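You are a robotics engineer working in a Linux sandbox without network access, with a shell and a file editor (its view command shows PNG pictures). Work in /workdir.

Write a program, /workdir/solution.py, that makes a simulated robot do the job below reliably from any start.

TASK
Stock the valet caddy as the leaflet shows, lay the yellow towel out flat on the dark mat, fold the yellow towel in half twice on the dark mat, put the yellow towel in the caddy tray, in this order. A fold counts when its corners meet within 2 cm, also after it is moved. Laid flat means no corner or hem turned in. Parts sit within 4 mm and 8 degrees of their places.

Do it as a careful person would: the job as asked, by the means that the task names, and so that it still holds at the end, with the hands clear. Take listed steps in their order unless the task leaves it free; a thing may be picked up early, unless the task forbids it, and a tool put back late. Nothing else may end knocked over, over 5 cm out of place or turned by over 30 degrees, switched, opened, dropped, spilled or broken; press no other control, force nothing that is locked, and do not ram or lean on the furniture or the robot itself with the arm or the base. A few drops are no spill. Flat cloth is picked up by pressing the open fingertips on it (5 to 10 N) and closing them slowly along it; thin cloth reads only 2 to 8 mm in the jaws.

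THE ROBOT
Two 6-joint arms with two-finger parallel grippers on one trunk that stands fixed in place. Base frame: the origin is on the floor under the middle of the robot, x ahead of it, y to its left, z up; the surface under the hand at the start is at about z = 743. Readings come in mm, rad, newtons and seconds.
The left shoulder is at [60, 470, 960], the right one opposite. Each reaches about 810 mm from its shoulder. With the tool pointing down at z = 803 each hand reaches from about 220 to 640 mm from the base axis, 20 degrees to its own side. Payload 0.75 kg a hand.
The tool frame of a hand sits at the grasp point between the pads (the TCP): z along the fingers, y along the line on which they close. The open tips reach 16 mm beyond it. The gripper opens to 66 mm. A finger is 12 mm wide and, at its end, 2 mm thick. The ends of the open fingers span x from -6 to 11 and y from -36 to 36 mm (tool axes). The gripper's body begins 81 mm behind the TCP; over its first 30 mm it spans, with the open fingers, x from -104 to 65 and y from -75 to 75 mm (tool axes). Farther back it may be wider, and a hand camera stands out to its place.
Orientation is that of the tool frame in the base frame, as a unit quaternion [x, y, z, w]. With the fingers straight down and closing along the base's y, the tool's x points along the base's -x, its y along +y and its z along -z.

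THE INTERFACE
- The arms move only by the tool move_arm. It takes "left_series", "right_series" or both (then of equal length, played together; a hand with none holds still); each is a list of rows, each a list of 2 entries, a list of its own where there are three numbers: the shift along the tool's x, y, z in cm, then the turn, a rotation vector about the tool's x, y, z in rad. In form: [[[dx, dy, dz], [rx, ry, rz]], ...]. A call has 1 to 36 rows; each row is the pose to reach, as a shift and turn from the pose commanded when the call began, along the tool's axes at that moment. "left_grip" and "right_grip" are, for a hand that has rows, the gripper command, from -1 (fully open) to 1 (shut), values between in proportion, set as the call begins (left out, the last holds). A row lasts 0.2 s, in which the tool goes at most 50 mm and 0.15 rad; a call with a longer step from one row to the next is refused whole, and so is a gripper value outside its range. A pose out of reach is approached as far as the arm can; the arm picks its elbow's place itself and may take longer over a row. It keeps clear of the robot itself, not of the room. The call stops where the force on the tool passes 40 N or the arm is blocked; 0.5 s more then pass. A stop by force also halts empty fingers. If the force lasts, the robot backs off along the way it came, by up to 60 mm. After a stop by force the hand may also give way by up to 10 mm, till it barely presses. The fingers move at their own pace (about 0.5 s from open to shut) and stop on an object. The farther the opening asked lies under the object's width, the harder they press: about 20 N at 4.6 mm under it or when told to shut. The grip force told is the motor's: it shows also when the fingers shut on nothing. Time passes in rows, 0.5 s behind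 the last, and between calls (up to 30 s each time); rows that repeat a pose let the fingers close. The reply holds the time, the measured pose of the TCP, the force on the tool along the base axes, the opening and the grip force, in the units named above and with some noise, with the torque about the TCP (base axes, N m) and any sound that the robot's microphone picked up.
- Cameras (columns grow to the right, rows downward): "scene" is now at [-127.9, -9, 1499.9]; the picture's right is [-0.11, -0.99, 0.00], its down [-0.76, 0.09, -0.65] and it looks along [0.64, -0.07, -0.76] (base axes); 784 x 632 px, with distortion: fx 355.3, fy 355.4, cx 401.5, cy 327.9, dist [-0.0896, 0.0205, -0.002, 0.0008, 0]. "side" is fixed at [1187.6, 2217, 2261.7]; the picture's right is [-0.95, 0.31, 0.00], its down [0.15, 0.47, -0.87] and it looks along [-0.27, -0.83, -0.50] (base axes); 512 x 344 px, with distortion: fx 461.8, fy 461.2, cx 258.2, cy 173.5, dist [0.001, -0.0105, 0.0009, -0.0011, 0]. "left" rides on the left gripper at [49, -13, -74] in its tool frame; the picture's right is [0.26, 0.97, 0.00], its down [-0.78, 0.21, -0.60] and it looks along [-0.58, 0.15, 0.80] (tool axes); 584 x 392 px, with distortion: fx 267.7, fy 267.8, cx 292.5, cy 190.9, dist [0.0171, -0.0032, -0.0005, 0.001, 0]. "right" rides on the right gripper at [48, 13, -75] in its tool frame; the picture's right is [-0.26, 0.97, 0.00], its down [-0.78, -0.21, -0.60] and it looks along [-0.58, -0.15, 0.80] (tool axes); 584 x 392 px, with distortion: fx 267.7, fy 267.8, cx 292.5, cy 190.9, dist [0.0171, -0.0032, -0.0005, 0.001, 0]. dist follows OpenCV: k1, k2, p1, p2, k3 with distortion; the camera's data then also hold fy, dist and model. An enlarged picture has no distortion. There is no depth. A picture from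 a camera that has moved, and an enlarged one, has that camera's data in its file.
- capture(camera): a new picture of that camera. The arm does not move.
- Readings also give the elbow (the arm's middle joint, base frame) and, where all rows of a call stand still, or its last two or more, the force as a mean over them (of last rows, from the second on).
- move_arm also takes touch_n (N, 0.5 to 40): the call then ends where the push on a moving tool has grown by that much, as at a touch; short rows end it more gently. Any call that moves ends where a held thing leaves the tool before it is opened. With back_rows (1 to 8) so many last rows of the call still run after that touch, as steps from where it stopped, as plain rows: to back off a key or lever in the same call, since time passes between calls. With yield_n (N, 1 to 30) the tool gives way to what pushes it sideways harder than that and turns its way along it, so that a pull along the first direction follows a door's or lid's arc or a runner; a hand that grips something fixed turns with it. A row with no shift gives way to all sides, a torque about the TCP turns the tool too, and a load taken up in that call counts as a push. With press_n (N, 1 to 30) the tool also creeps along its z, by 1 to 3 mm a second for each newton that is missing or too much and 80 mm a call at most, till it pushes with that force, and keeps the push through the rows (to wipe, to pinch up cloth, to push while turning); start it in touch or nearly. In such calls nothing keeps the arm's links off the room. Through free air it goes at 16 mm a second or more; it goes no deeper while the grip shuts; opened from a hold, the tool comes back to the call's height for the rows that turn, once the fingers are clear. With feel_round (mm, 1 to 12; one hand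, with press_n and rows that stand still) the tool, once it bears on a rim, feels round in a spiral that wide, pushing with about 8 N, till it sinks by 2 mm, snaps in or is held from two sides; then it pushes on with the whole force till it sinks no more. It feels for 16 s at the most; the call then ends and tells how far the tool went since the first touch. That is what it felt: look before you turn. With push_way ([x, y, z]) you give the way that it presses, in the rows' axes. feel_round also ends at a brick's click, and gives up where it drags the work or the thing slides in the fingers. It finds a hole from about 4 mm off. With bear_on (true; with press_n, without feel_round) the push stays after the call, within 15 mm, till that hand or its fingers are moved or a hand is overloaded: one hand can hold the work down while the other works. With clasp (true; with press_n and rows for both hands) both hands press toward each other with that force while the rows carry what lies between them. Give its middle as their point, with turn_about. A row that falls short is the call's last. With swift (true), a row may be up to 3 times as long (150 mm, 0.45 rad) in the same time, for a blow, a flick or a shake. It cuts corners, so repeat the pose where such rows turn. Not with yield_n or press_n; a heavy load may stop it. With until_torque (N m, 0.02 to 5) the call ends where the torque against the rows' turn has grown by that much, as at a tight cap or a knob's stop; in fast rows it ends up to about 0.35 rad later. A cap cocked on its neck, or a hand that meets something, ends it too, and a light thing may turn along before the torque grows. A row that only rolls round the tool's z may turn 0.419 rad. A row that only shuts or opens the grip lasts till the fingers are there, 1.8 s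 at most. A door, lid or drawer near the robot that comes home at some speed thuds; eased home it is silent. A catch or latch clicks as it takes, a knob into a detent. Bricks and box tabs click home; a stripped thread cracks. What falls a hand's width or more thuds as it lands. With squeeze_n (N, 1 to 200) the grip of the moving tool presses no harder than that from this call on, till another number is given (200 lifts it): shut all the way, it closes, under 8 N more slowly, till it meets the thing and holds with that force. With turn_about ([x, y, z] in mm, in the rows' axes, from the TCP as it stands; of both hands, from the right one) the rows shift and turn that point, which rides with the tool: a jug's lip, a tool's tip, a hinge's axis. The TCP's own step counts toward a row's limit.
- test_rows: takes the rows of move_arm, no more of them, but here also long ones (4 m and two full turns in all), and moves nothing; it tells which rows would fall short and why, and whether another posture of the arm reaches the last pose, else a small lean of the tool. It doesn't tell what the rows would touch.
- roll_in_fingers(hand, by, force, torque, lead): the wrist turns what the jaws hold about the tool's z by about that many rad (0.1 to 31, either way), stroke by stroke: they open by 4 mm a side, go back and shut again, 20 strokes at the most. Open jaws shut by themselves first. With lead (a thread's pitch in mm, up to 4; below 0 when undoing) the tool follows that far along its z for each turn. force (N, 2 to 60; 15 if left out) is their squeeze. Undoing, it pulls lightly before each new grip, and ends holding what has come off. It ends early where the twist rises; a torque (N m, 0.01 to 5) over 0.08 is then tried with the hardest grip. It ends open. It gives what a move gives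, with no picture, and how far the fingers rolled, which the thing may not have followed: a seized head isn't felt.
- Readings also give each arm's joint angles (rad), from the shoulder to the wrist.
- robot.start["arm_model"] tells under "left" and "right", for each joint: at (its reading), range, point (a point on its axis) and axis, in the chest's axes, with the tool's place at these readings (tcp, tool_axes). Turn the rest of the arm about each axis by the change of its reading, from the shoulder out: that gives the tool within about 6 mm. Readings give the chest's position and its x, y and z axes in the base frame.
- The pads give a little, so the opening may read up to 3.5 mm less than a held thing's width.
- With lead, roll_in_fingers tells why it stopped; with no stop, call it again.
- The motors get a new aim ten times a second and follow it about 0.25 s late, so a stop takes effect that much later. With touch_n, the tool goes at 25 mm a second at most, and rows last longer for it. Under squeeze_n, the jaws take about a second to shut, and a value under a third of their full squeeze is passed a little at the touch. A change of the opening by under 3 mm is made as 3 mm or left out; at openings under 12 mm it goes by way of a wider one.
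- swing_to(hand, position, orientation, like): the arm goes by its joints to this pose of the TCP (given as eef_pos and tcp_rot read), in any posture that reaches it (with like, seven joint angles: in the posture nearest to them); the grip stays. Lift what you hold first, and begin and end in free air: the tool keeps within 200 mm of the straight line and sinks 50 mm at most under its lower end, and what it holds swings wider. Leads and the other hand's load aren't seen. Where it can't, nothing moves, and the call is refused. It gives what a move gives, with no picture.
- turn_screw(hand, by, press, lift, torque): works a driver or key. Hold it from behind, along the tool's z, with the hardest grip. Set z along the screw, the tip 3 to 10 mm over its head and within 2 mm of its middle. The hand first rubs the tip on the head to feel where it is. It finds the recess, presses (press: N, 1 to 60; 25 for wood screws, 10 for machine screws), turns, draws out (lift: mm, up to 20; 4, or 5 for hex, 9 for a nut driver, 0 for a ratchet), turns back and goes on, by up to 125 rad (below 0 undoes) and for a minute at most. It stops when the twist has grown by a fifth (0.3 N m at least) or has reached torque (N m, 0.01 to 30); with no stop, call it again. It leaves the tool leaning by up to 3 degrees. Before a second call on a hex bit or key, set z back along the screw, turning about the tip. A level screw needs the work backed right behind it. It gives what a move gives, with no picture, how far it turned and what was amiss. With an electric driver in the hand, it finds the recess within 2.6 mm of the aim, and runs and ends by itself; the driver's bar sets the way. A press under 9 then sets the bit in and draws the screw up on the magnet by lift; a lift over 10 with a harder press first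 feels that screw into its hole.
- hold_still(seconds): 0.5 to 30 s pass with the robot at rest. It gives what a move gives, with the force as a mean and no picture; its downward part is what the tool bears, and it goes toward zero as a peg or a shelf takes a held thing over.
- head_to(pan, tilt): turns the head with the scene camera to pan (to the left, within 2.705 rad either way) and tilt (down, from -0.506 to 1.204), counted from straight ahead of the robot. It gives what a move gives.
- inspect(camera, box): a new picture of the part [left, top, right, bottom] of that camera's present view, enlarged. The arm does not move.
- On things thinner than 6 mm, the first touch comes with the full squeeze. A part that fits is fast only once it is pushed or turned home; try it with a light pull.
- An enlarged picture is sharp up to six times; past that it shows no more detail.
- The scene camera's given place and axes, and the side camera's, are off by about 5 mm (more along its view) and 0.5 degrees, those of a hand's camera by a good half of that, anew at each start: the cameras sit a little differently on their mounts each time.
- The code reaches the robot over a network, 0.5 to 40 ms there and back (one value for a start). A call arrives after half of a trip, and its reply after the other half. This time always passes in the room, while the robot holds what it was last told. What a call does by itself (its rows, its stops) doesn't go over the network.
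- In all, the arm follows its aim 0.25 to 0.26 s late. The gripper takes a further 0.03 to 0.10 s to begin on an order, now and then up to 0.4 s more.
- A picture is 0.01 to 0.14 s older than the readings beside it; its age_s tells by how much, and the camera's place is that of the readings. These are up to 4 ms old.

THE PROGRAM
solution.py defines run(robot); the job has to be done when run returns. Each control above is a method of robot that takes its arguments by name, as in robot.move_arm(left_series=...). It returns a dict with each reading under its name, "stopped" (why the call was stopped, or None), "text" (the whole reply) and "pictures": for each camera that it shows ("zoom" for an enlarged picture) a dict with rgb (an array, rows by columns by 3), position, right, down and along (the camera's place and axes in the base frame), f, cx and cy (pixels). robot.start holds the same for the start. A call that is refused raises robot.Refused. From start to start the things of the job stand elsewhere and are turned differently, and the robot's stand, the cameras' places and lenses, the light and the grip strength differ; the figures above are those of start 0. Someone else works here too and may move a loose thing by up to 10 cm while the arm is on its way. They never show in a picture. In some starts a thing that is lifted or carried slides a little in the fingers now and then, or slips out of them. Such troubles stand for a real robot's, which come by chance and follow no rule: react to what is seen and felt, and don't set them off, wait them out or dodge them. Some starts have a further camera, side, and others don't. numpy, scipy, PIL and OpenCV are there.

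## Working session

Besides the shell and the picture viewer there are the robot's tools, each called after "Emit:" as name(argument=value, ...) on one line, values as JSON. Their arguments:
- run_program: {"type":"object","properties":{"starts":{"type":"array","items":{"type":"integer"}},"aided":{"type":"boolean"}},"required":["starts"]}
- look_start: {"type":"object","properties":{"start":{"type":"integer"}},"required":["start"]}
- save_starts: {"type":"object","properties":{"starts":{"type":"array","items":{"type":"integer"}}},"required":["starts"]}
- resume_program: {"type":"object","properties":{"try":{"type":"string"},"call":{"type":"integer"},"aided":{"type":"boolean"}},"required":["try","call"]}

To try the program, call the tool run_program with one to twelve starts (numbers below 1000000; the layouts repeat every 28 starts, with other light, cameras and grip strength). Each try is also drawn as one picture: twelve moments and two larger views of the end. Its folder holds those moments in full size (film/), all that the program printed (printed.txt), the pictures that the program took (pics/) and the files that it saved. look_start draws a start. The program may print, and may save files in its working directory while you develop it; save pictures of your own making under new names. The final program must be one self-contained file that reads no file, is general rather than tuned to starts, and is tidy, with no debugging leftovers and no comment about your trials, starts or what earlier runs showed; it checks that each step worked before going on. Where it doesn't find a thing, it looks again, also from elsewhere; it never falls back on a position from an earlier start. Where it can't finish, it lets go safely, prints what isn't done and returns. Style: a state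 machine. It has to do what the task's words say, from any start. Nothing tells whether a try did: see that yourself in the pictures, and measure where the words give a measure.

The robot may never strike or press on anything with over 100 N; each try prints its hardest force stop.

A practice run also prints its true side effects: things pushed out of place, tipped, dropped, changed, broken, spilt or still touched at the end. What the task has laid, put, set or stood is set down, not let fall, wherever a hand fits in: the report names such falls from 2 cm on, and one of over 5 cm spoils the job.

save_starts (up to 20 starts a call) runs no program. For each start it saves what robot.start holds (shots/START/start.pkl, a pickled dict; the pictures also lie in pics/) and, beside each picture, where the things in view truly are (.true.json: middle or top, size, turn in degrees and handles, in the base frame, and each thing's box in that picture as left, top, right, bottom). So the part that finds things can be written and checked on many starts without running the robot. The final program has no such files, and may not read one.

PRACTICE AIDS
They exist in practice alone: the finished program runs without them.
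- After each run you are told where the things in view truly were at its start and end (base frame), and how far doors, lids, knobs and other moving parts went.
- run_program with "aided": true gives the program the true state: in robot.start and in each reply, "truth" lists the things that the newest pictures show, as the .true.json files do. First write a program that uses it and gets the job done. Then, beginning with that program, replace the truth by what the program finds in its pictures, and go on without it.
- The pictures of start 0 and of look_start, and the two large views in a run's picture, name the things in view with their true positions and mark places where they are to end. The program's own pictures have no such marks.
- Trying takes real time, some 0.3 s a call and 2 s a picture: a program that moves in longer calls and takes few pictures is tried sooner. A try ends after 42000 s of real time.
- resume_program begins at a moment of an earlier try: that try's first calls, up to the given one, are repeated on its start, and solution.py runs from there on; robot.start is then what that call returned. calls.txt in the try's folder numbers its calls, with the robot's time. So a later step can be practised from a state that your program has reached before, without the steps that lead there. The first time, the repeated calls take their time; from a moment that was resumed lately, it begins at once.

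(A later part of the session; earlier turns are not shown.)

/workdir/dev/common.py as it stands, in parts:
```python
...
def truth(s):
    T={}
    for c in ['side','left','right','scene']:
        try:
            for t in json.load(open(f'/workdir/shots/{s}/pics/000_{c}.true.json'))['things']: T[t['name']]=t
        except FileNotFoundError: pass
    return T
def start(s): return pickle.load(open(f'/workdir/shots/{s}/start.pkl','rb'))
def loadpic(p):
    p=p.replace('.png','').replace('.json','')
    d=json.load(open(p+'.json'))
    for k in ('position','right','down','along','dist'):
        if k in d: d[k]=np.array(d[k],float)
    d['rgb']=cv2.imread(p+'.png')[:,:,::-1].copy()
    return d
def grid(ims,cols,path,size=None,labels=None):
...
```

View /workdir/view/a.png

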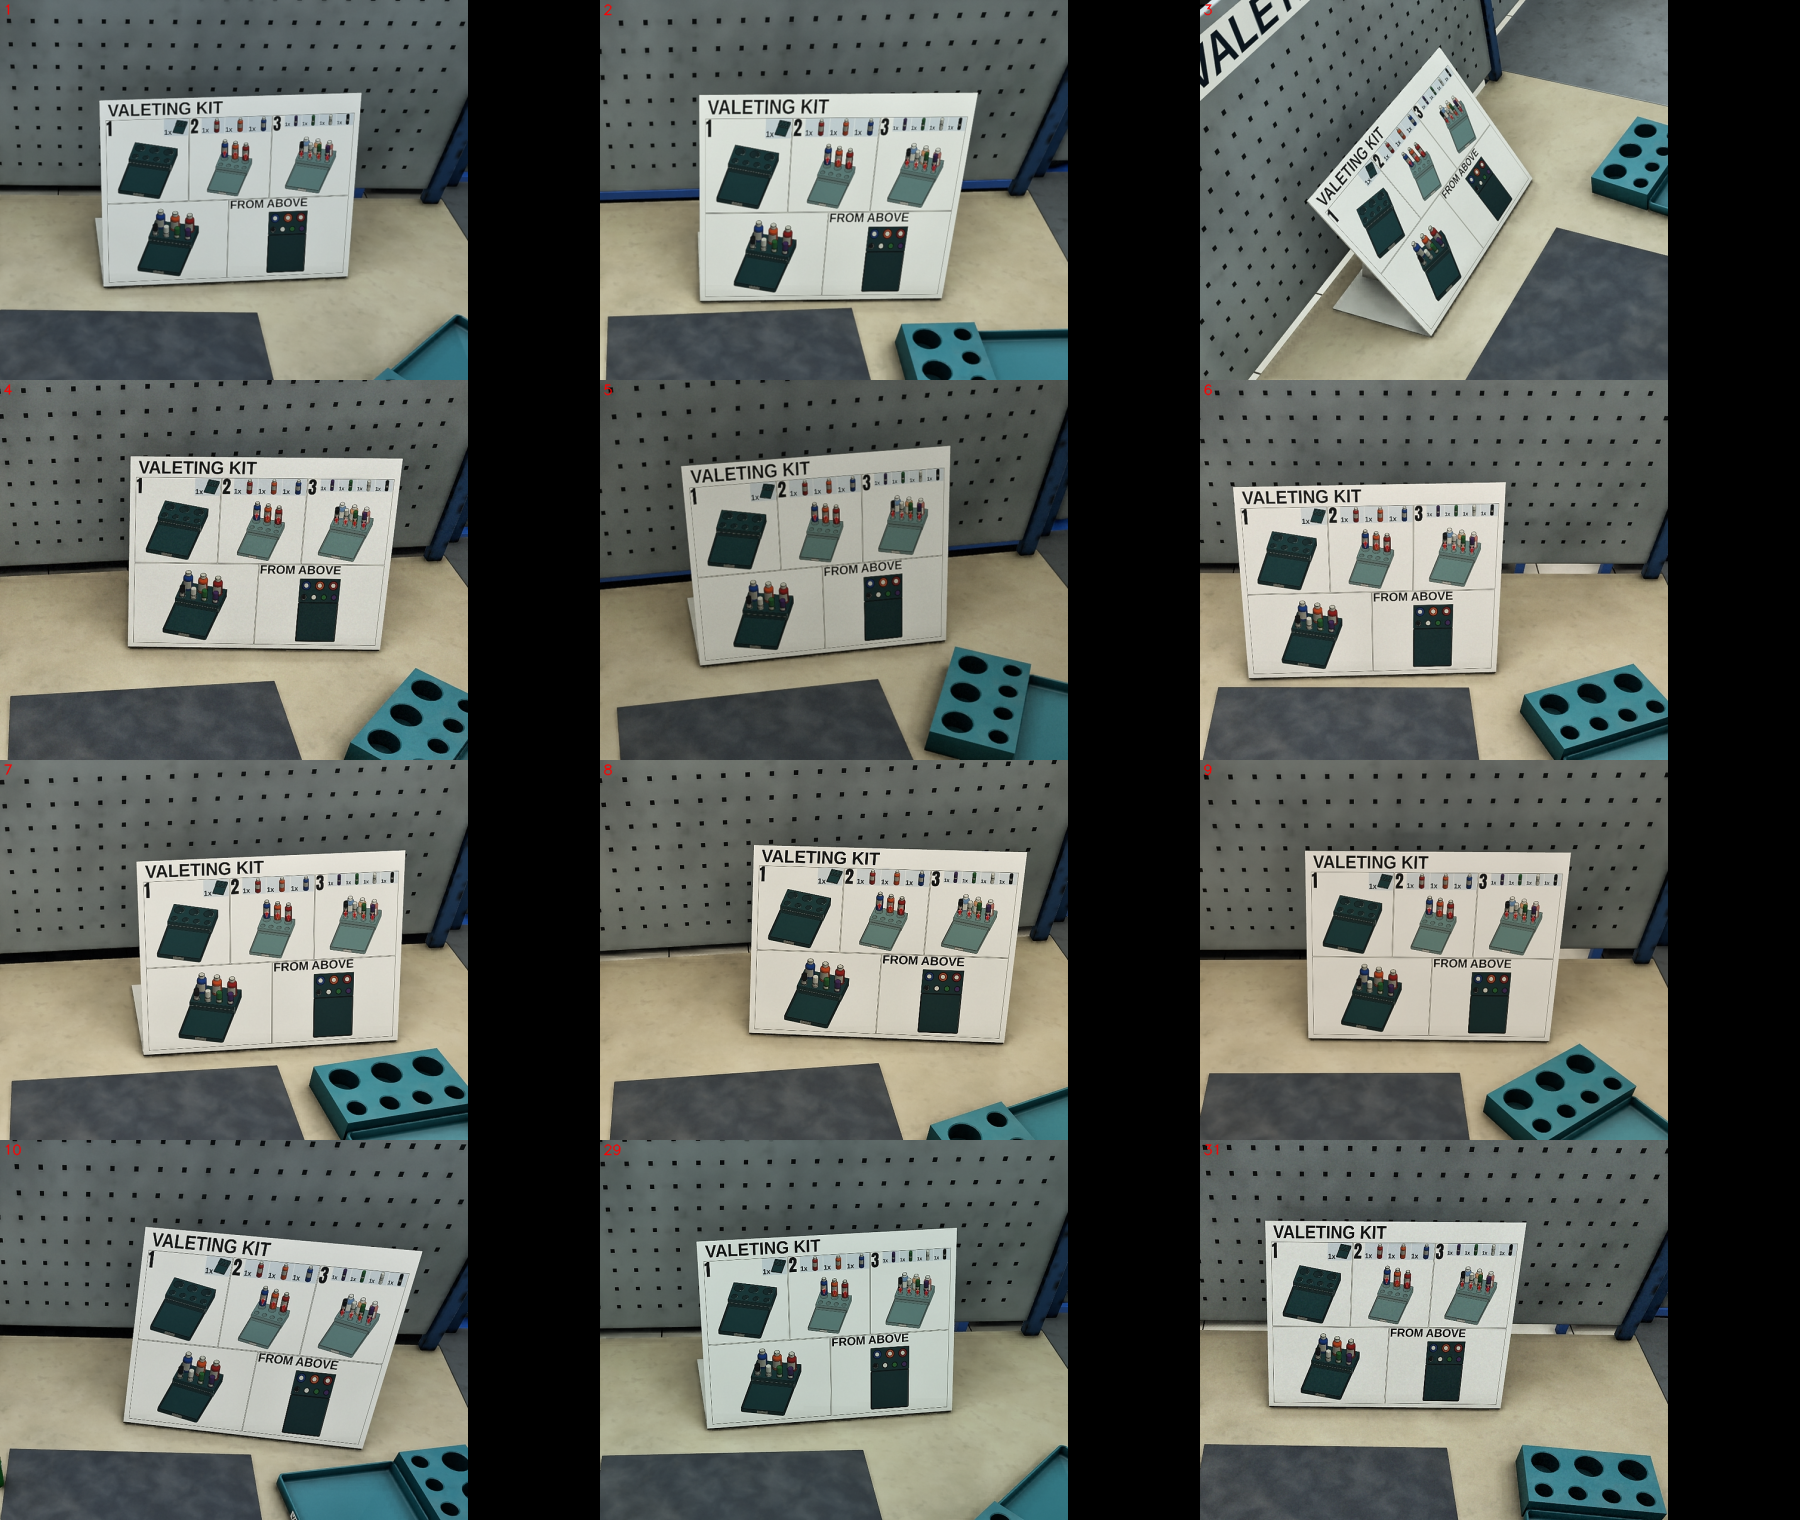

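```bash
cd /workdir; cat > src/00_head.py <<'EOF'
import itertools
import math

import cv2
import numpy as np
from scipy import ndimage
from scipy.optimize import least_squares
from scipy.spatial.transform import Rotation

HANDS = ("left", "right")
SIDE = {"left": 1.0, "right": -1.0}
UP = np.array([0.0, 0.0, 1.0])
EOF
cat > dev/explib.py <<'EOF'
# light library for experiments
import numpy as np, cv2, pickle, time, json
from scipy.spatial.transform import Rotation as Rot
SH={'left':np.array([60.,470,960]),'right':np.array([60.,-470,960])}
DOWN=np.diag([-1.,1,-1])
def rz(a): return Rot.from_euler('z',a).as_matrix()
def ori(yaw=0.,tilt=0.,az=0.):
    """camera looks toward yaw; fingers lean toward azimuth az by tilt"""
    return Rot.from_rotvec(tilt*np.array([np.sin(az),-np.cos(az),0])).as_matrix()@rz(yaw)@DOWN
def azim(h,p): return float(np.arctan2(p[1]-SH[h][1],p[0]-SH[h][0]))
def proj(p,P):
    R=np.array([p['right'],p['down'],p['along']]); q=(np.array(P,float).reshape(-1,3)-p['position'])@R.T
    K=np.array([[p['f'],0,p['cx']],[0,p.get('fy',p['f']),p['cy']],[0,0,1]])
    return cv2.projectPoints(q,np.zeros(3),np.zeros(3),K,np.array(p.get('dist',np.zeros(5)),float))[0].reshape(-1,2)
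class X:
    def __init__(s,robot):
        s.robot=robot; s.r=robot.start; s.log=[]; s.n=0; s.f=open('log.txt','w'); s.t0=time.time()
        s.cmd={h:s.pose(h) for h in SH}; s.T={}; s.scene=robot.start['pictures'].get('scene'); s.note(robot.start,'start')
    def say(s,*a): print(f'[{s.n} {s.r["time"]:.0f}s {time.time()-s.t0:.0f}r]',*a,file=s.f,flush=True)
    def note(s,r,what,**kw):
        if 'left_eef_pos' in r: s.r=r
        for t in r.get('truth') or []: s.T[t['name']]=t
        s.log.append(dict(n=s.n,what=what,cmd={h:(p.copy(),R.copy()) for h,(p,R) in s.cmd.items()},read={k:v for k,v in s.r.items() if k not in('pictures','truth')},truth=r.get('truth'),**kw))
        pickle.dump(s.log,open('log.pkl','wb'))
    def call(s,name,tag=None,**kw):
        s.n+=1; r=getattr(s.robot,name)(**kw); s.note(r,name,tag=tag,kw={k:v for k,v in kw.items() if 'series' not in k})
        if r.get('stopped'): s.say('stopped',r['stopped'])
        return r
    def pose(s,h): return np.array(s.r[h+'_eef_pos']),Rot.from_quat(s.r[h+'_tcp_rot']).as_matrix()
    def move(s,goals,step=35.,turn=0.12,hold=0,grip=None,tag=None,**kw):
        """goals: hand -> list of (p,R) waypoints (same count per hand)"""
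        goals={h:(g if isinstance(g,list) else [g]) for h,g in goals.items()}
        rows={h:[] for h in goals}; cur={h:s.cmd[h] for h in goals}
        for k in range(len(next(iter(goals.values())))):
            nx={h:(np.array(goals[h][k][0],float) if goals[h][k][0] is not None else cur[h][0],goals[h][k][1] if goals[h][k][1] is not None else cur[h][1]) for h in goals}
            rv={h:Rot.from_matrix(cur[h][1].T@nx[h][1]).as_rotvec() for h in goals}
            n=max(1,int(np.ceil(max(max(np.linalg.norm(nx[h][0]-cur[h][0])/step,np.linalg.norm(rv[h])/turn) for h in goals))))
            for h in goals:
                for i in range(1,n+1): rows[h].append((cur[h][0]+(nx[h][0]-cur[h][0])*i/n,cur[h][1]@Rot.from_rotvec(rv[h]*i/n).as_matrix()))
            cur=nx
        for h in goals: rows[h]+= [rows[h][-1]]*hold
        N=len(next(iter(rows.values())))
        for a in range(0,N,36):
            args=dict(kw)
            for h in goals:
                p0,R0=s.cmd[h]
                args[h+'_series']=[[(R0.T@(p-p0)/10).tolist(),Rot.from_matrix(R0.T@R).as_rotvec().tolist()] for p,R in rows[h][a:a+36]]
                if grip and h in grip: args[h+'_grip']=grip[h]
                s.cmd[h]=rows[h][a:a+36][-1]
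            r=s.call('move_arm',tag=tag,**args)
            if r['stopped'] or 'press_n' in kw:
                for h in goals: s.cmd[h]=(s.pose(h)[0],s.cmd[h][1])
                if r['stopped']: break
        return r
    def pic(s,c,tag=None):
        p=s.call('capture',tag=tag,camera=c)['pictures'][c]
        if c=='scene': s.scene=p
        return p
    def zoom(s,c,h,tag=None):
        if s.scene is None: s.pic('scene')
        P=[[c[0]+a*h[0],c[1]+b*h[1],c[2]+e*h[2]] for a in (-1,1) for b in (-1,1) for e in (-1,1)]
        uv=proj(s.scene,P); lo=np.maximum(uv.min(0),0); hi=np.minimum(uv.max(0),[783,631])
        return s.call('inspect',tag=tag,camera='scene',box=[int(lo[0]),int(lo[1]),int(hi[0]),int(hi[1])])['pictures']['zoom']
    def park(s,hs=('left','right')):
        return s.move({h:([260,(680 if h=='left' else -680),1100],ori(0)) for h in hs})
    def brief(s,h):
        r=s.r; return f"{h} pos {r[h+'_eef_pos']} F {r[h+'_contact_force']} w {r[h+'_width']} g {r[h+'_grip_force']}"
EOF
cat > solution.py <<'EOF'
import sys; sys.path.insert(0,'/workdir/dev')
from explib import *
def run(robot):
    x=X(robot); x.park(); x.pic('scene')
    mat=np.array(x.T['dark mat']['top'])
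    x.zoom(mat,[230,250,1],'mat'); x.zoom(mat+[0,330,0],[260,220,1],'L'); x.zoom(mat+[0,-380,0],[260,260,1],'R')
    rng=np.random.default_rng(1)
    for h,sg in (('left',1),('right',-1)):
        for i in range(22):
            if i%4==3:
                p=np.array([rng.uniform(300,500),sg*rng.uniform(250,480),rng.uniform(900,1000)])
            else:
                p=np.array([mat[0]+rng.uniform(-120,100),mat[1]+rng.uniform(-60,60),rng.uniform(860,1000)])
            d=np.linalg.norm((p-SH[h])[:2]); az=azim(h,p)
            tilt=np.arcsin(np.clip((d-540)/200,0,.65))+(rng.uniform(0,.3) if i%3==0 else 0)
            R=ori(az+rng.uniform(-1.3,1.3),min(tilt,.75),az)
            x.move({h:[([*x.cmd[h][0][:2],max(x.cmd[h][0][2],960)],None),([*p[:2],max(p[2],960)],R),(p,R)]},hold=2,step=45,turn=.14)
            x.say(x.brief(h),np.round(p-x.pose(h)[0],1))
            x.pic(h,'cal')
            if i%5==0: x.zoom(x.pose(h)[0]+[0,0,40],[80,80,80],'hand')
        x.move({h:([*x.cmd[h][0][:2],1000],None)}); x.park([h])
EOF
```

```text
(no output)
```

Emit:
run_program(starts=[1,6], aided=true)

```text
start 1: the program ran to its end; ended at 158 s after 107 calls; force stops 0; side effects: none; picture: runs/006_start1/film.png
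truly, at the start (base frame, mm): valet caddy middle [439.0, -522.0, 760.0], turned 40.0 degrees; glass cleaner bottle middle [367.0, 435.0, 800.0], turned 121.0 degrees; wax bottle middle [318.0, 204.0, 800.0], turned -105.0 degrees; wheel cleaner bottle middle [328.0, 309.0, 800.0], turned -101.0 degrees; touch-up paint stick middle [248.0, 214.0, 782.0], turned -25.0 degrees; lacquer stick middle [327.0, 373.0, 782.0], turned 0.0 degrees; door seal stick middle [234.0, 355.0, 782.0], turned 169.0 degrees; lock oil stick middle [272.0, 308.0, 782.0], turned 165.0 degrees; yellow towel middle [555.0, 270.0, 762.0], its own corners [[553.0, 299.0, 741.0], [642.0, 264.0, 749.0], [637.0, 253.0, 774.0], [411.0, 285.0, 743.0]], 24% lying open; dark mat top [435.0, -60.0, 743.0], turned -90.0 degrees; caddy tray top [477.0, -567.0, 744.0], turned 40.0 degrees
truly, at the end (base frame, mm): valet caddy middle [439.0, -522.0, 760.0], turned 40.0 degrees; glass cleaner bottle middle [367.0, 435.0, 800.0], turned 121.0 degrees; wax bottle middle [268.0, 272.0, 761.0], turned 63.0 degrees; wheel cleaner bottle middle [328.0, 309.0, 800.0], turned -101.0 degrees; touch-up paint stick middle [236.0, 197.0, 752.0], turned -77.0 degrees; lacquer stick middle [327.0, 373.0, 782.0], turned 0.0 degrees; door seal stick middle [234.0, 355.0, 782.0], turned 169.0 degrees; lock oil stick middle [272.0, 308.0, 782.0], turned 165.0 degrees; yellow towel middle [555.0, 270.0, 762.0], its own corners [[553.0, 299.0, 741.0], [642.0, 264.0, 749.0], [637.0, 253.0, 774.0], [411.0, 285.0, 743.0]], 24% lying open; dark mat top [435.0, -60.0, 743.0], turned -90.0 degrees; caddy tray top [477.0, -567.0, 744.0], turned 40.0 degrees

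start 6: the program ran to its end; ended at 166 s after 107 calls; force stops 0; side effects: none; picture: runs/006_start6/film.png
truly, at the start (base frame, mm): valet caddy middle [467.0, -399.0, 760.0], turned -69.0 degrees; glass cleaner bottle middle [425.0, 508.0, 800.0], turned -137.0 degrees; wax bottle middle [380.0, 303.0, 800.0], turned -114.0 degrees; wheel cleaner bottle middle [337.0, 534.0, 800.0], turned 111.0 degrees; touch-up paint stick middle [298.0, 329.0, 782.0], turned 84.0 degrees; lacquer stick middle [251.0, 454.0, 782.0], turned -164.0 degrees; door seal stick middle [250.0, 288.0, 782.0], turned 157.0 degrees; lock oil stick middle [332.0, 416.0, 782.0], turned 85.0 degrees; yellow towel middle [593.0, 409.0, 760.0], its own corners [[589.0, 421.0, 743.0], [666.0, 361.0, 750.0], [615.0, 404.0, 771.0], [452.0, 466.0, 741.0]], 27% lying open; dark mat top [435.0, 40.0, 743.0], turned -90.0 degrees; caddy tray top [411.0, -420.0, 744.0], turned -69.0 degrees; valet leaflet middle [758.0, -6.0, 873.0], turned -88.0 degrees
truly, at the end (base frame, mm): valet caddy middle [467.0, -399.0, 760.0], turned -69.0 degrees; glass cleaner bottle middle [425.0, 508.0, 800.0], turned -137.0 degrees; wax bottle middle [380.0, 303.0, 800.0], turned -114.0 degrees; wheel cleaner bottle middle [337.0, 534.0, 800.0], turned 111.0 degrees; touch-up paint stick middle [298.0, 329.0, 782.0], turned 84.0 degrees; lacquer stick middle [251.0, 454.0, 782.0], turned -164.0 degrees; door seal stick middle [250.0, 288.0, 782.0], turned 157.0 degrees; lock oil stick middle [332.0, 416.0, 782.0], turned 85.0 degrees; yellow towel middle [593.0, 409.0, 760.0], its own corners [[589.0, 421.0, 743.0], [666.0, 361.0, 750.0], [615.0, 404.0, 771.0], [452.0, 466.0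, 741.0]], 27% lying open; dark mat top [435.0, 40.0, 743.0], turned -90.0 degrees; caddy tray top [411.0, -420.0, 744.0], turned -69.0 degrees
```

```bash
cd /workdir; cut -c1-130 runs/006_start1/log.txt | sed -n '1,44p' | awk 'NR%2==1'; python3 -c "
import sys; sys.path.insert(0,'dev')
from common import *
L=pickle.load(open('runs/006_start1/log.pkl','rb'))
for e in L:
    for t in e['truth'] or []:
        if t['name']=='wax bottle': print(e['n'],t['centre'][2],end='; ')
fs=sorted(glob.glob('runs/006_start1/pics/*_left.png'))[1:7]+sorted(glob.glob('runs/006_start1/pics/*_zoom.png'))[3:9]
grid([loadpic(f)['rgb'] for f in fs],3,'view/a.png',(500,340),[f[-12:] for f in fs])
"
```

```text
[6 9s 12r] left pos [428.8, -6.5, 888.8] F [1.9, -1.2, 3.0] w 66.0 g 0.1 [-1.2  0.6 -8.6]
[11 14s 19r] left pos [322.2, -28.3, 929.5] F [4.4, -8.4, 2.5] w 66.0 g 0.0 [-1.1 -1.3  5.8]
[15 20s 27r] left pos [359.9, -86.1, 967.4] F [-7.9, 13.4, -3.4] w 66.0 g 0.0 [-0.1 -2.4 -2.3]
[20 26s 35r] left pos [435.5, -86.8, 890.5] F [1.9, -2.1, 3.3] w 66.0 g 0.1 [-1.4  0.  -8. ]
[24 34s 44r] left pos [501.3, -80.3, 952.2] F [-0.7, 0.7, 0.4] w 66.0 g 0.1 [ 15.5 -34.9 -18.2]
[28 38s 49r] left pos [645.9, 0.4, 890.0] F [-13.1, 13.2, -0.7] w 66.0 g 0.1 [-146.1  -59.3   41.5]
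[33 44s 57r] left pos [498.2, -54.9, 944.9] F [-5.6, 6.4, -0.1] w 66.0 g 0.0 [-141.    31.2  -58.1]
[37 50s 64r] left pos [514.2, -19.0, 1015.7] F [-2.4, 4.2, -0.3] w 66.0 g 0.1 [-197.6  -23.5  -54.9]
[42 57s 74r] left pos [540.1, -19.6, 1051.8] F [-8.9, 9.8, -2.8] w 66.0 g 0.0 [-192.   -42.5  -66.5]
[46 59s 78r] left pos [568.8, -20.5, 1050.3] F [-1.3, 1.3, -0.3] w 66.0 g 0.1 [-71.9   6.8 -97.9]
[50 67s 88r] left pos [442.0, -24.9, 963.0] F [0.6, -2.3, 3.5] w 66.0 g 0.1 [-90.8 -50.1 -58.7]
[57 82s 105r] right pos [340.5, -43.4, 921.9] F [0.1, 0.7, 3.5] w 66.0 g 0.1 [-2.2 -0.6 -8.6]
[62 86s 112r] right pos [389.2, -54.7, 891.5] F [1.6, 3.0, 2.4] w 66.0 g 0.0 [ 1.  -0.1 -4. ]
[66 92s 119r] right pos [471.1, -105.4, 920.9] F [0.7, 0.9, 3.3] w 66.0 g 0.1 [-2.6  0.8 -8.2]
[71 100s 128r] right pos [474.2, -76.5, 916.1] F [5.5, 6.2, 0.7] w 66.0 g 0.1 [0.6 0.3 6.7]
[75 106s 136r] right pos [440.0, -4.2, 972.1] F [-8.2, -11.3, -2.9] w 66.0 g 0.1 [ 1.9  0.8 -3.6]
[79 112s 143r] right pos [334.6, -61.3, 897.5] F [1.6, 0.8, 2.9] w 66.0 g 0.1 [-2.6 -0.1 -7.7]
[84 118s 151r] right pos [430.1, -103.8, 999.2] F [-7.6, -8.3, -2.5] w 66.0 g 0.1 [ 0.5  1.7 -4.1]
[88 122s 156r] right pos [404.3, -92.5, 963.4] F [8.7, 8.6, -0.4] w 66.0 g 0.0 [-3.   0.3 14.4]
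[93 131s 166r] right pos [403.7, -6.3, 896.2] F [1.3, 0.6, 2.4] w 66.0 g 0.0 [-1.7 -0.8 -8. ]
[97 139s 176r] right pos [401.1, -59.1, 871.1] F [0.5, 1.7, 2.7] w 66.0 g 0.0 [-2.2 -0.4 -8.8]
[101 150s 189r] right pos [514.9, -116.7, 909.2] F [0.9, 1.6, 2.6] w 66.0 g 0.0 [-0.8 -1.3 -6.7]
0 800.0; 1 800.0; 2 800.0; 3 800.0; 4 800.0; 5 800.0; 6 800.0; 7 800.0; 8 800.0; 9 800.0; 10 800.0; 11 800.0; 12 800.0; 13 800.0; 14 800.0; 15 800.0; 16 800.0; 17 800.0; 18 800.0; 19 800.0; 20 800.0; 21 800.0; 22 800.0; 23 800.0; 24 800.0; 25 800.0; 26 800.0; 27 800.0; 28 800.0; 29 800.0; 30 800.0; 31 761.0; 32 761.0; 33 761.0; 34 761.0; 35 761.0; 36 761.0; 37 761.0; 38 761.0; 39 761.0; 40 761.0; 41 761.0; 42 761.0; 43 761.0; 44 761.0; 45 761.0; 46 761.0; 47 761.0; 48 761.0; 49 761.0; 50 761.0; 51 761.0; 52 761.0; 53 761.0; 54 761.0; 55 761.0; 56 761.0; 57 761.0; 58 761.0; 59 761.0; 60 761.0; 61 761.0; 62 761.0; 63 761.0; 64 761.0; 65 761.0; 66 761.0; 67 761.0; 68 761.0; 69 761.0; 70 761.0; 71 761.0; 72 761.0; 73 761.0; 74 761.0; 75 761.0; 76 761.0; 77 761.0; 78 761.0; 79 761.0; 80 761.0; 81 761.0; 82 761.0; 83 761.0; 84 761.0; 85 761.0; 86 761.0; 87 761.0; 88 761.0; 89 761.0; 90 761.0; 91 761.0; 92 761.0; 93 761.0; 94 761.0; 95 761.0; 96 761.0; 97 761.0; 98 761.0; 99 761.0; 100 761.0; 101 761.0; 102 761.0; 103 761.0; 104 761.0; 105 761.0; 106 761.0; 107 761.0; 
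```

View /workdir/view/a.png

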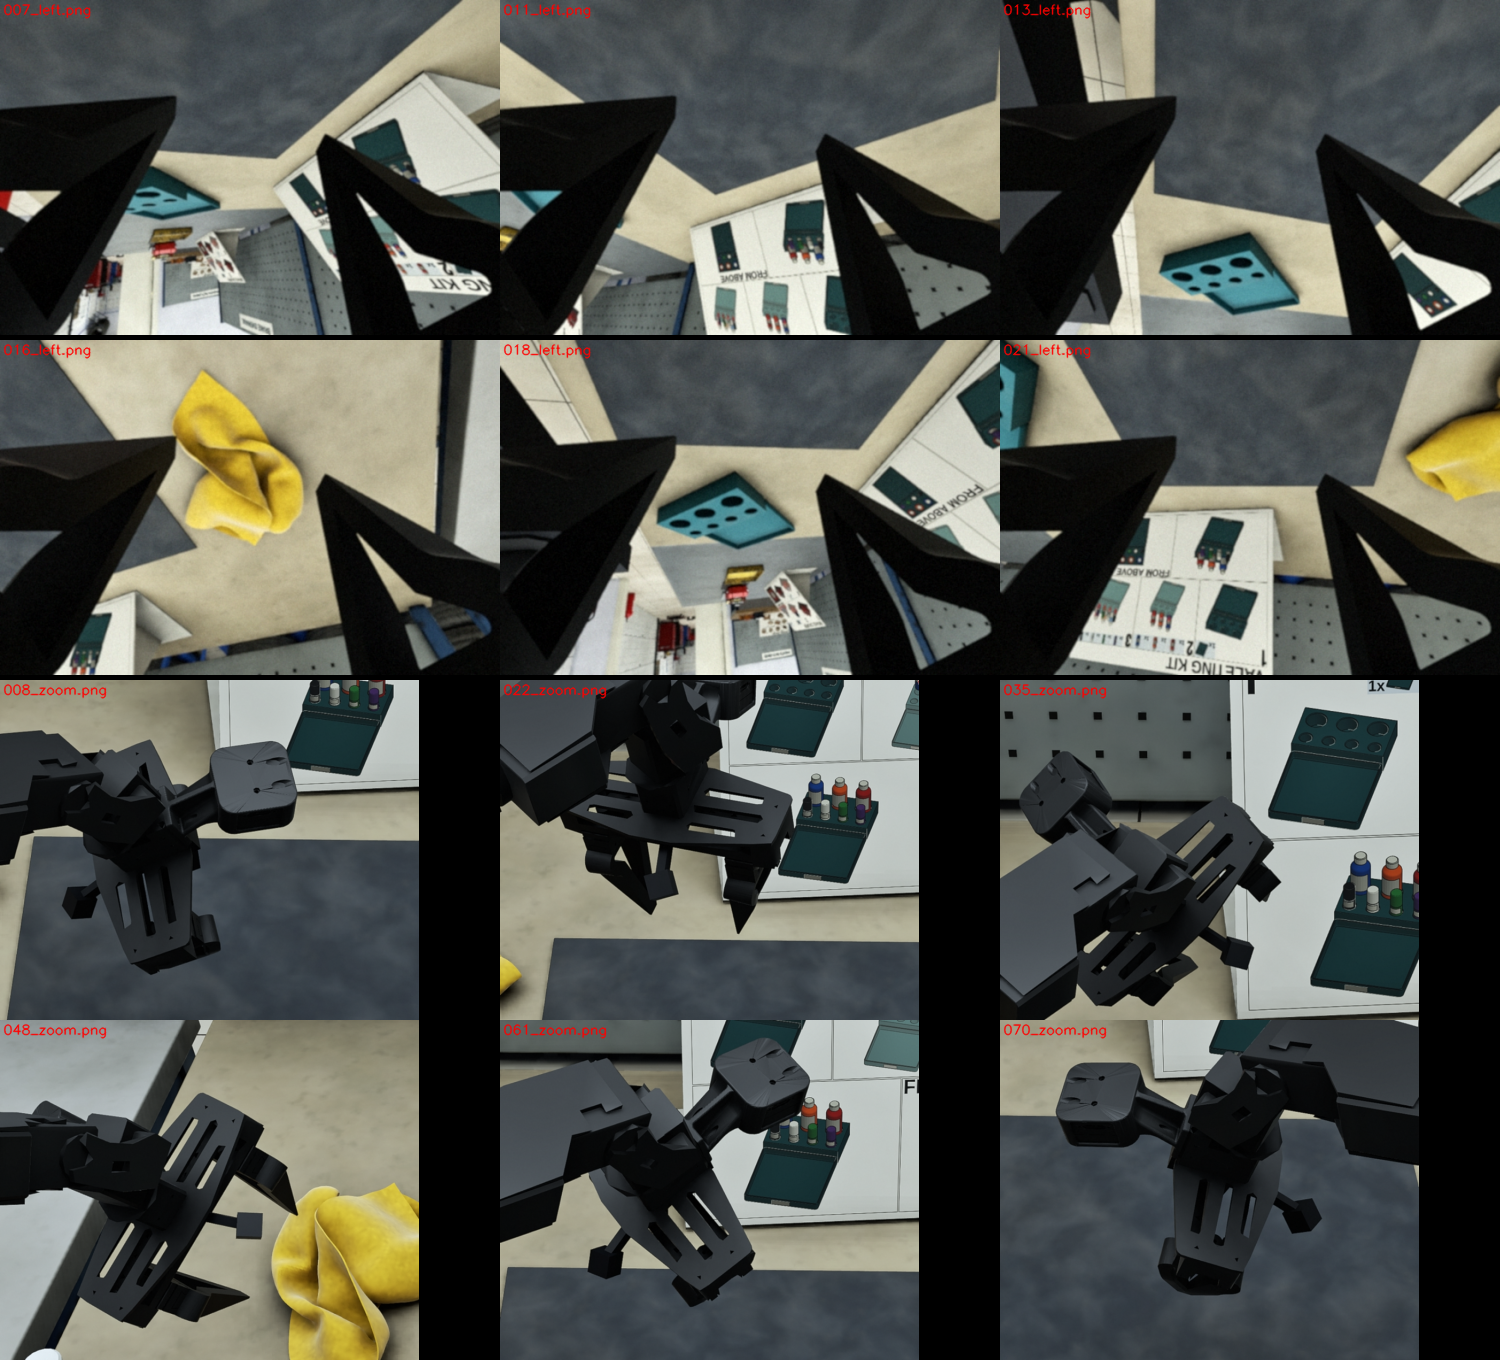

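```bash
cd /workdir; cat >> dev/common.py <<'EOF'
from scipy.spatial.transform import Rotation as Rot
from scipy.optimize import least_squares
class C:
    def __init__(s,p):
        s.rgb=p['rgb']; s.pos=np.array(p['position'],float)
        R=np.array([p['right'],p['down'],p['along']],float); u,_,v=np.linalg.svd(R); s.R=u@v
        s.K=np.array([[p['f'],0,p['cx']],[0,p.get('fy',p['f']),p['cy']],[0,0,1]]); s.d=np.array(p.get('dist',np.zeros(5)),float)
    def proj(s,P):
        P=np.asarray(P,float); q=(P.reshape(-1,3)-s.pos)@s.R.T
        x=q[:,0]/q[:,2]; y=q[:,1]/q[:,2]; r=x*x+y*y; k1,k2,p1,p2,k3=s.d
        f=1+r*(k1+r*(k2+r*k3))
        u=(x*f+2*p1*x*y+p2*(r+2*x*x))*s.K[0,0]+s.K[0,2]; v=(y*f+p1*(r+2*y*y)+2*p2*x*y)*s.K[1,1]+s.K[1,2]
        u[(q[:,2]<=1)|(r>4)]=-1e4
        return np.stack([u,v],1).reshape(P.shape[:-1]+(2,))
    def ray(s,uv):
        n=cv2.undistortPoints(np.asarray(uv,float).reshape(-1,1,2),s.K,s.d).reshape(-1,2)
        return np.c_[n,np.ones(len(n))]@s.R
    def plane(s,uv,z):
        r=s.ray(uv); return s.pos+r*((z-s.pos[2])/r[:,2])[:,None]
    def moved(s,d):
        import copy; c=copy.copy(s); c.pos=s.pos+d[:3]; c.R=s.R@Rot.from_rotvec(d[3:6]).as_matrix().T; return c
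    def ortho(s,x0,x1,y0,y1,z,res=1.):
        xs=np.arange(x1,x0,-res); ys=np.arange(y1,y0,-res); X,Y=np.meshgrid(xs,ys,indexing='ij')
        uv=s.proj(np.dstack([X,Y,np.full_like(X,z)])).astype(np.float32)
        return cv2.remap(s.rgb,uv[...,0],uv[...,1],cv2.INTER_LINEAR)
def matcorners(c,ctr):
    g=c.rgb.astype(np.float32).mean(2); out=[]; lines=[]
    cs=np.array([[ctr[0]+a*200,ctr[1]+b*210,743] for a,b in((1,1),(1,-1),(-1,-1),(-1,1))],float)
    from scipy.ndimage import map_coordinates, gaussian_filter1d
    for i in range(4):
        a,b=cs[i],cs[(i+1)%4]; n=np.cross([0,0,1],b-a); n/=np.linalg.norm(n)
        t=np.linspace(.1,.9,40); o=np.arange(-25,25,.25)
        P=a+(b-a)*t[:,None,None]+n*o[None,:,None]; uv=c.proj(P)
        v=gaussian_filter1d(map_coordinates(g,[uv[...,1],uv[...,0]],order=1),3,axis=1,order=1)
        k=v.argmax(1); pts=uv[np.arange(40),k].astype(np.float32)
        l=cv2.fitLine(pts,cv2.DIST_HUBER,0,.01,.01).ravel(); lines.append(np.cross([l[2],l[3],1],[l[2]+l[0],l[3]+l[1],1]))
    for i in range(4):
        p=np.cross(lines[i-1],lines[i]); out.append(p[:2]/p[2])
    return np.array(out)
EOF
python3 -c "
import sys; sys.path.insert(0,'dev')
from common import *
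L=pickle.load(open('runs/006_start1/log.pkl','rb'))
for e in L[22:25]: print(e['n'],e['what'],[l for l in e['read']['text'].split('\n') if 'short' in l or 'reach' in l],[k for k in e['read'] if 'short' in k])
for s in (1,6):
    c=C(loadpic(f'runs/006_start{s}/pics/003_zoom')); T=truth(s); uv=matcorners(c,T['dark mat']['top']); P=c.plane(uv,743)
    print(np.round(P[:,:2]-T['dark mat']['top'][:2],1).tolist(), np.linalg.norm(P-np.roll(P,1,0),axis=1).round(1))
for s in range(28):
    c=C(start(s)['pictures']['scene']); T=truth(s); uv=matcorners(c,T['dark mat']['top']); P=c.plane(uv,743)
    print(s,np.round(P[:,:2].mean(0)-T['dark mat']['top'][:2],0), np.linalg.norm(P-np.roll(P,1,0),axis=1).round(0),end=' | ')
"
```

```text
22 move_arm [] []
23 capture [] []
24 move_arm ['left hand out of reach, approached as far as the arm can: row 14 (row 14: the arm is stretched; short by 40.0 mm and 0.087 rad)'] []
[[189.4, 208.1], [190.2, -210.1], [-208.3, -211.4], [-209.1, 207.9]] [398.5 418.2 398.6 419.4]
[[206.2, 204.9], [195.7, -211.9], [-200.3, -209.2], [-197.9, 206.7]] [404.1 416.8 396.  415.9]
0 [ 7. -2.] [405. 424. 410. 424.] | 1 [-10.  -1.] [399. 419. 399. 420.] | 2 [7. 3.] [406. 421. 403. 421.] | 3 [-8. -0.] [358. 418. 418. 425.] | 4 [ 2. -6.] [408. 427. 408. 426.] | 5 [ 8. -5.] [406. 424. 407. 423.] | 6 [ 2. -2.] [400. 418. 409. 417.] | 7 [-2. -8.] [399. 420. 399. 417.] | 8 [-2. -3.] [402. 421. 407. 420.] | 9 [-8.  3.] [392. 419. 417. 419.] | 10 [-0. -6.] [405. 421. 403. 420.] | 11 [ 8. -1.] [404. 423. 404. 422.] | 12 [-0.  8.] [398. 417. 398. 418.] | 13 [-2. -3.] [402. 420. 403. 420.] | 14 [ 3. 14.] [403. 417. 396. 415.] | 15 [-6. 10.] [397. 414. 396. 418.] | 16 [-9.  4.] [404. 423. 402. 423.] | 17 [10.  2.] [408. 425. 405. 422.] | 18 [12. -8.] [405. 423. 403. 420.] | 19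 [-2.  1.] [400. 417. 399. 417.] | 20 [ 6. -8.] [404. 423. 403. 420.] | 21 [  9. -14.] [404. 422. 406. 421.] | 22 [ 0. 14.] [376. 419. 410. 422.] | 23 [6. 1.] [400. 422. 404. 420.] | 24 [1. 1.] [399. 421. 401. 417.] | 25 [-0.  9.] [400. 422. 403. 422.] | 26 [-4.  1.] [396. 419. 399. 416.] | 27 [2. 3.] [404. 423. 405. 424.] | 
```

```bash
cd /workdir; cat > dev/align.py <<'EOF'
import sys; sys.path.insert(0,'/workdir/dev')
from common import *
from scipy.ndimage import map_coordinates, gaussian_filter
def true_scene_delta(c,ctr):
    uv=matcorners(c,ctr); cs=np.array([[ctr[0]+a*200,ctr[1]+b*210,743] for a,b in((1,1),(1,-1),(-1,-1),(-1,1))],float)
    f=lambda d: np.r_[(c.moved(d).proj(cs)-uv).ravel()/.5,d[:3]/5,d[3:]/.009]
    r=least_squares(f,np.zeros(6),x_scale=[1,1,1,.001,.001,.001]); return r.x
def classes(rgb):
    g=cv2.GaussianBlur(rgb.astype(np.float32),(0,0),1.2); v=g.mean(2)+1
    mat=(v>35)&(v<125)&(g[...,2]>=g[...,0]*.97)&(g[...,2]<g[...,0]*1.5)&(abs(g[...,1]-(g[...,0]+g[...,2])/2)<.1*v)
    tab=(v>110)&(g[...,0]>g[...,2]*1.07)&(g[...,0]<g[...,2]*1.55)
    return mat,tab
def build(run,ctr):
    cams=[C(loadpic(f'{run}/pics/00{i}_zoom')) for i in (3,4,5)]
    d=true_scene_delta(cams[0],ctr); cams=[c.moved(d) for c in cams]
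    x0,x1,y0,y1=ctr[0]-260,ctr[0]+330,ctr[1]-700,ctr[1]+600
    O=None
    for c in cams[::-1]:
        o=c.ortho(x0,x1,y0,y1,740)
        O=o if O is None else np.where((cv2.erode(o.max(2),np.ones((5,5)))>0)[...,None],o,O)
    m=cams[0].ortho(x0,x1,y0,y1,743); xs=np.arange(x1,x0,-1.); ys=np.arange(y1,y0,-1.); X,Y=np.meshgrid(xs,ys,indexing='ij')
    inm=(abs(X-ctr[0])<=203)&(abs(Y-ctr[1])<=213); O[inm]=m[inm]
    return O,(x0,x1,y0,y1),np.dstack([X,Y,np.where(inm,743,740)]),d
def band(g,m,s1,s2):
    m=m.astype(np.float32); a=cv2.GaussianBlur(g*m,(0,0),s1)/(cv2.GaussianBlur(m,(0,0),s1)+1e-4); b=cv2.GaussianBlur(g*m,(0,0),s2)/(cv2.GaussianBlur(m,(0,0),s2)+1e-4); return a-b
def align(c,O,G,tcp,d0=None):
    mo,to=classes(O); okO=mo|to; LO=np.log(O.astype(np.float32).mean(2)+5)
    mh,th=classes(c.rgb); okH=cv2.erode((cv2.dilate((mh|th).astype(np.uint8),np.ones((7,7))))&(c.rgb.mean(2)>33).astype(np.uint8),np.ones((7,7))).astype(np.float32); LH=np.log(c.rgb.astype(np.float32).mean(2)+5)
    okO=cv2.erode(cv2.dilate(okO.astype(np.uint8),np.ones((7,7))),np.ones((11,11)))>0
    def cam(d):
        Rm=Rot.from_rotvec(d[3:]).as_matrix(); return c.moved(np.r_[tcp+Rm@(c.pos-tcp)+d[:3]-c.pos,d[3:]])
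    d=np.zeros(6) if d0 is None else d0.copy()
    for s1,s2,st,its in ((8,40,4,8),(4,16,2,6),(2,8,2,6)):
        Gs=G[::st,::st]; 
        for it in range(its):
            cc=cam(d); uv=cc.proj(Gs).astype(np.float32)
            r=Gs-cc.pos; dist=np.linalg.norm(r,axis=2)
            W=cv2.remap(LH,uv[...,0],uv[...,1],cv2.INTER_LINEAR); m=(cv2.remap(okH,uv[...,0],uv[...,1],cv2.INTER_LINEAR)>.99)&okO[::st,::st]&(-r[...,2]/dist>.3)
            a=band(W,m,s1/st,s2/st); b=band(LO[::st,::st],m,s1/st,s2/st)
            mm=cv2.erode(m.astype(np.uint8),np.ones((3,3)))>0
            if mm.sum()<200: return d,0
            gx,gy=np.gradient((a+b)/2); gx=-gx[mm]/st; gy=-gy[mm]/st
            P=Gs[mm]; rr=P-cc.pos; J=[]
            for k in range(6):
                v=np.tile(np.eye(3)[k],(len(P),1)) if k<3 else np.cross(np.eye(3)[k-3],P-tcp-d[:3])
                v=v-rr*(v[:,2]/rr[:,2])[:,None]; J.append(gx*v[:,0]+gy*v[:,1])
            J=np.array(J).T; e=(a-b)[mm]; w=1/(1+(e/.02)**2)/(1+(gx**2+gy**2)/(.03/s1)**2)
            H=J.T@(J*w[:,None]); stp=np.linalg.solve(H+1e-9*np.eye(6),J.T@(w*e)); d=d+stp*1.3
    a=np.clip(a[mm],-.03,.03); b=np.clip(b[mm],-.03,.03)
    return d,float((a*b).sum()/np.sqrt((a*a).sum()*(b*b).sum()))
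if __name__=='__main__':
    run=sys.argv[1]; s=int(run.split('start')[1])%28; ctr=truth(s)['dark mat']['top']
    O,box,G,d=build(run,ctr); print('scene',d[:3].round(1),np.degrees(d[3:]).round(2)); cv2.imwrite('view/ortho.png',O[:,:,::-1])
    out=[]
    for e in pickle.load(open(run+'/log.pkl','rb')):
        if e.get('tag')=='cal':
            h=e['kw']['camera']; c=C(loadpic(f"{run}/pics/{e['n']:03d}_{h}")); tcp=np.array(e['read'][h+'_eef_pos'])
            d,q=align(c,O,G,tcp); out.append((h,e['read'],d,q,c.pos,c.R))
            Rt=Rot.from_quat(e['read'][h+'_tcp_rot']).as_matrix()
            print(e['n'],h[0],tcp.round(0),'q%.2f'%q,'dp',d[:3].round(1),'rot',np.degrees(d[3:]).round(1),'tool',np.degrees(Rt.T@d[3:]).round(1))
    pickle.dump(out,open(run+'/cal.pkl','wb'))
EOF
python3 dev/align.py runs/006_start6
```

```text
scene [ 2.2  7.4 11.3] [-0.6   0.51  0.33]
7 l [430.  94. 887.] q0.89 dp [ 2.1  0.7 -2.4] rot [ 0.4 -0.4 -2.1] tool [ 0.  -0.   2.2]Traceback (most recent call last):
  File "/workdir/dev/align.py", line 57, in <module>
    h=e['kw']['camera']; c=C(loadpic(f"{run}/pics/{e['n']:03d}_{h}")); tcp=np.array(e['read'][h+'_eef_pos'])
                             ~~~~~~~^^^^^^^^^^^^^^^^^^^^^^^^^^^^^^^^
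  File "/workdir/dev/common.py", line 13, in loadpic
    d=json.load(open(p+'.json'))
                ~~~~^^^^^^^^^^^
FileNotFoundError: [Errno 2] No such file or directory: 'runs/006_start6/pics/010_left.json'
```

```bash
cd /workdir; ls runs/006_start6/pics | grep png | head -14 | tr '\n' ' '; sed -n 1,14p runs/006_start6/calls.txt | tr '\n' ';'; ls runs/006_start6/pics | grep -c "left.png"
```

```text
000_left.png 000_right.png 000_scene.png 000_side.png 002_scene.png 003_zoom.png 004_zoom.png 005_zoom.png 007_left.png 008_zoom.png 011_left.png 013_left.png 016_left.png 018_left.png 1 4.4 s move_arm;2 4.4 s capture;3 4.4 s inspect;4 4.4 s inspect;5 4.5 s inspect;6 8.8 s move_arm;7 8.8 s capture;8 8.8 s inspect;9 11.4 s move_arm;10 11.4 s capture;11 13.9 s move_arm;12 13.9 s capture;13 16.6 s move_arm;14 16.6 s capture;23
```

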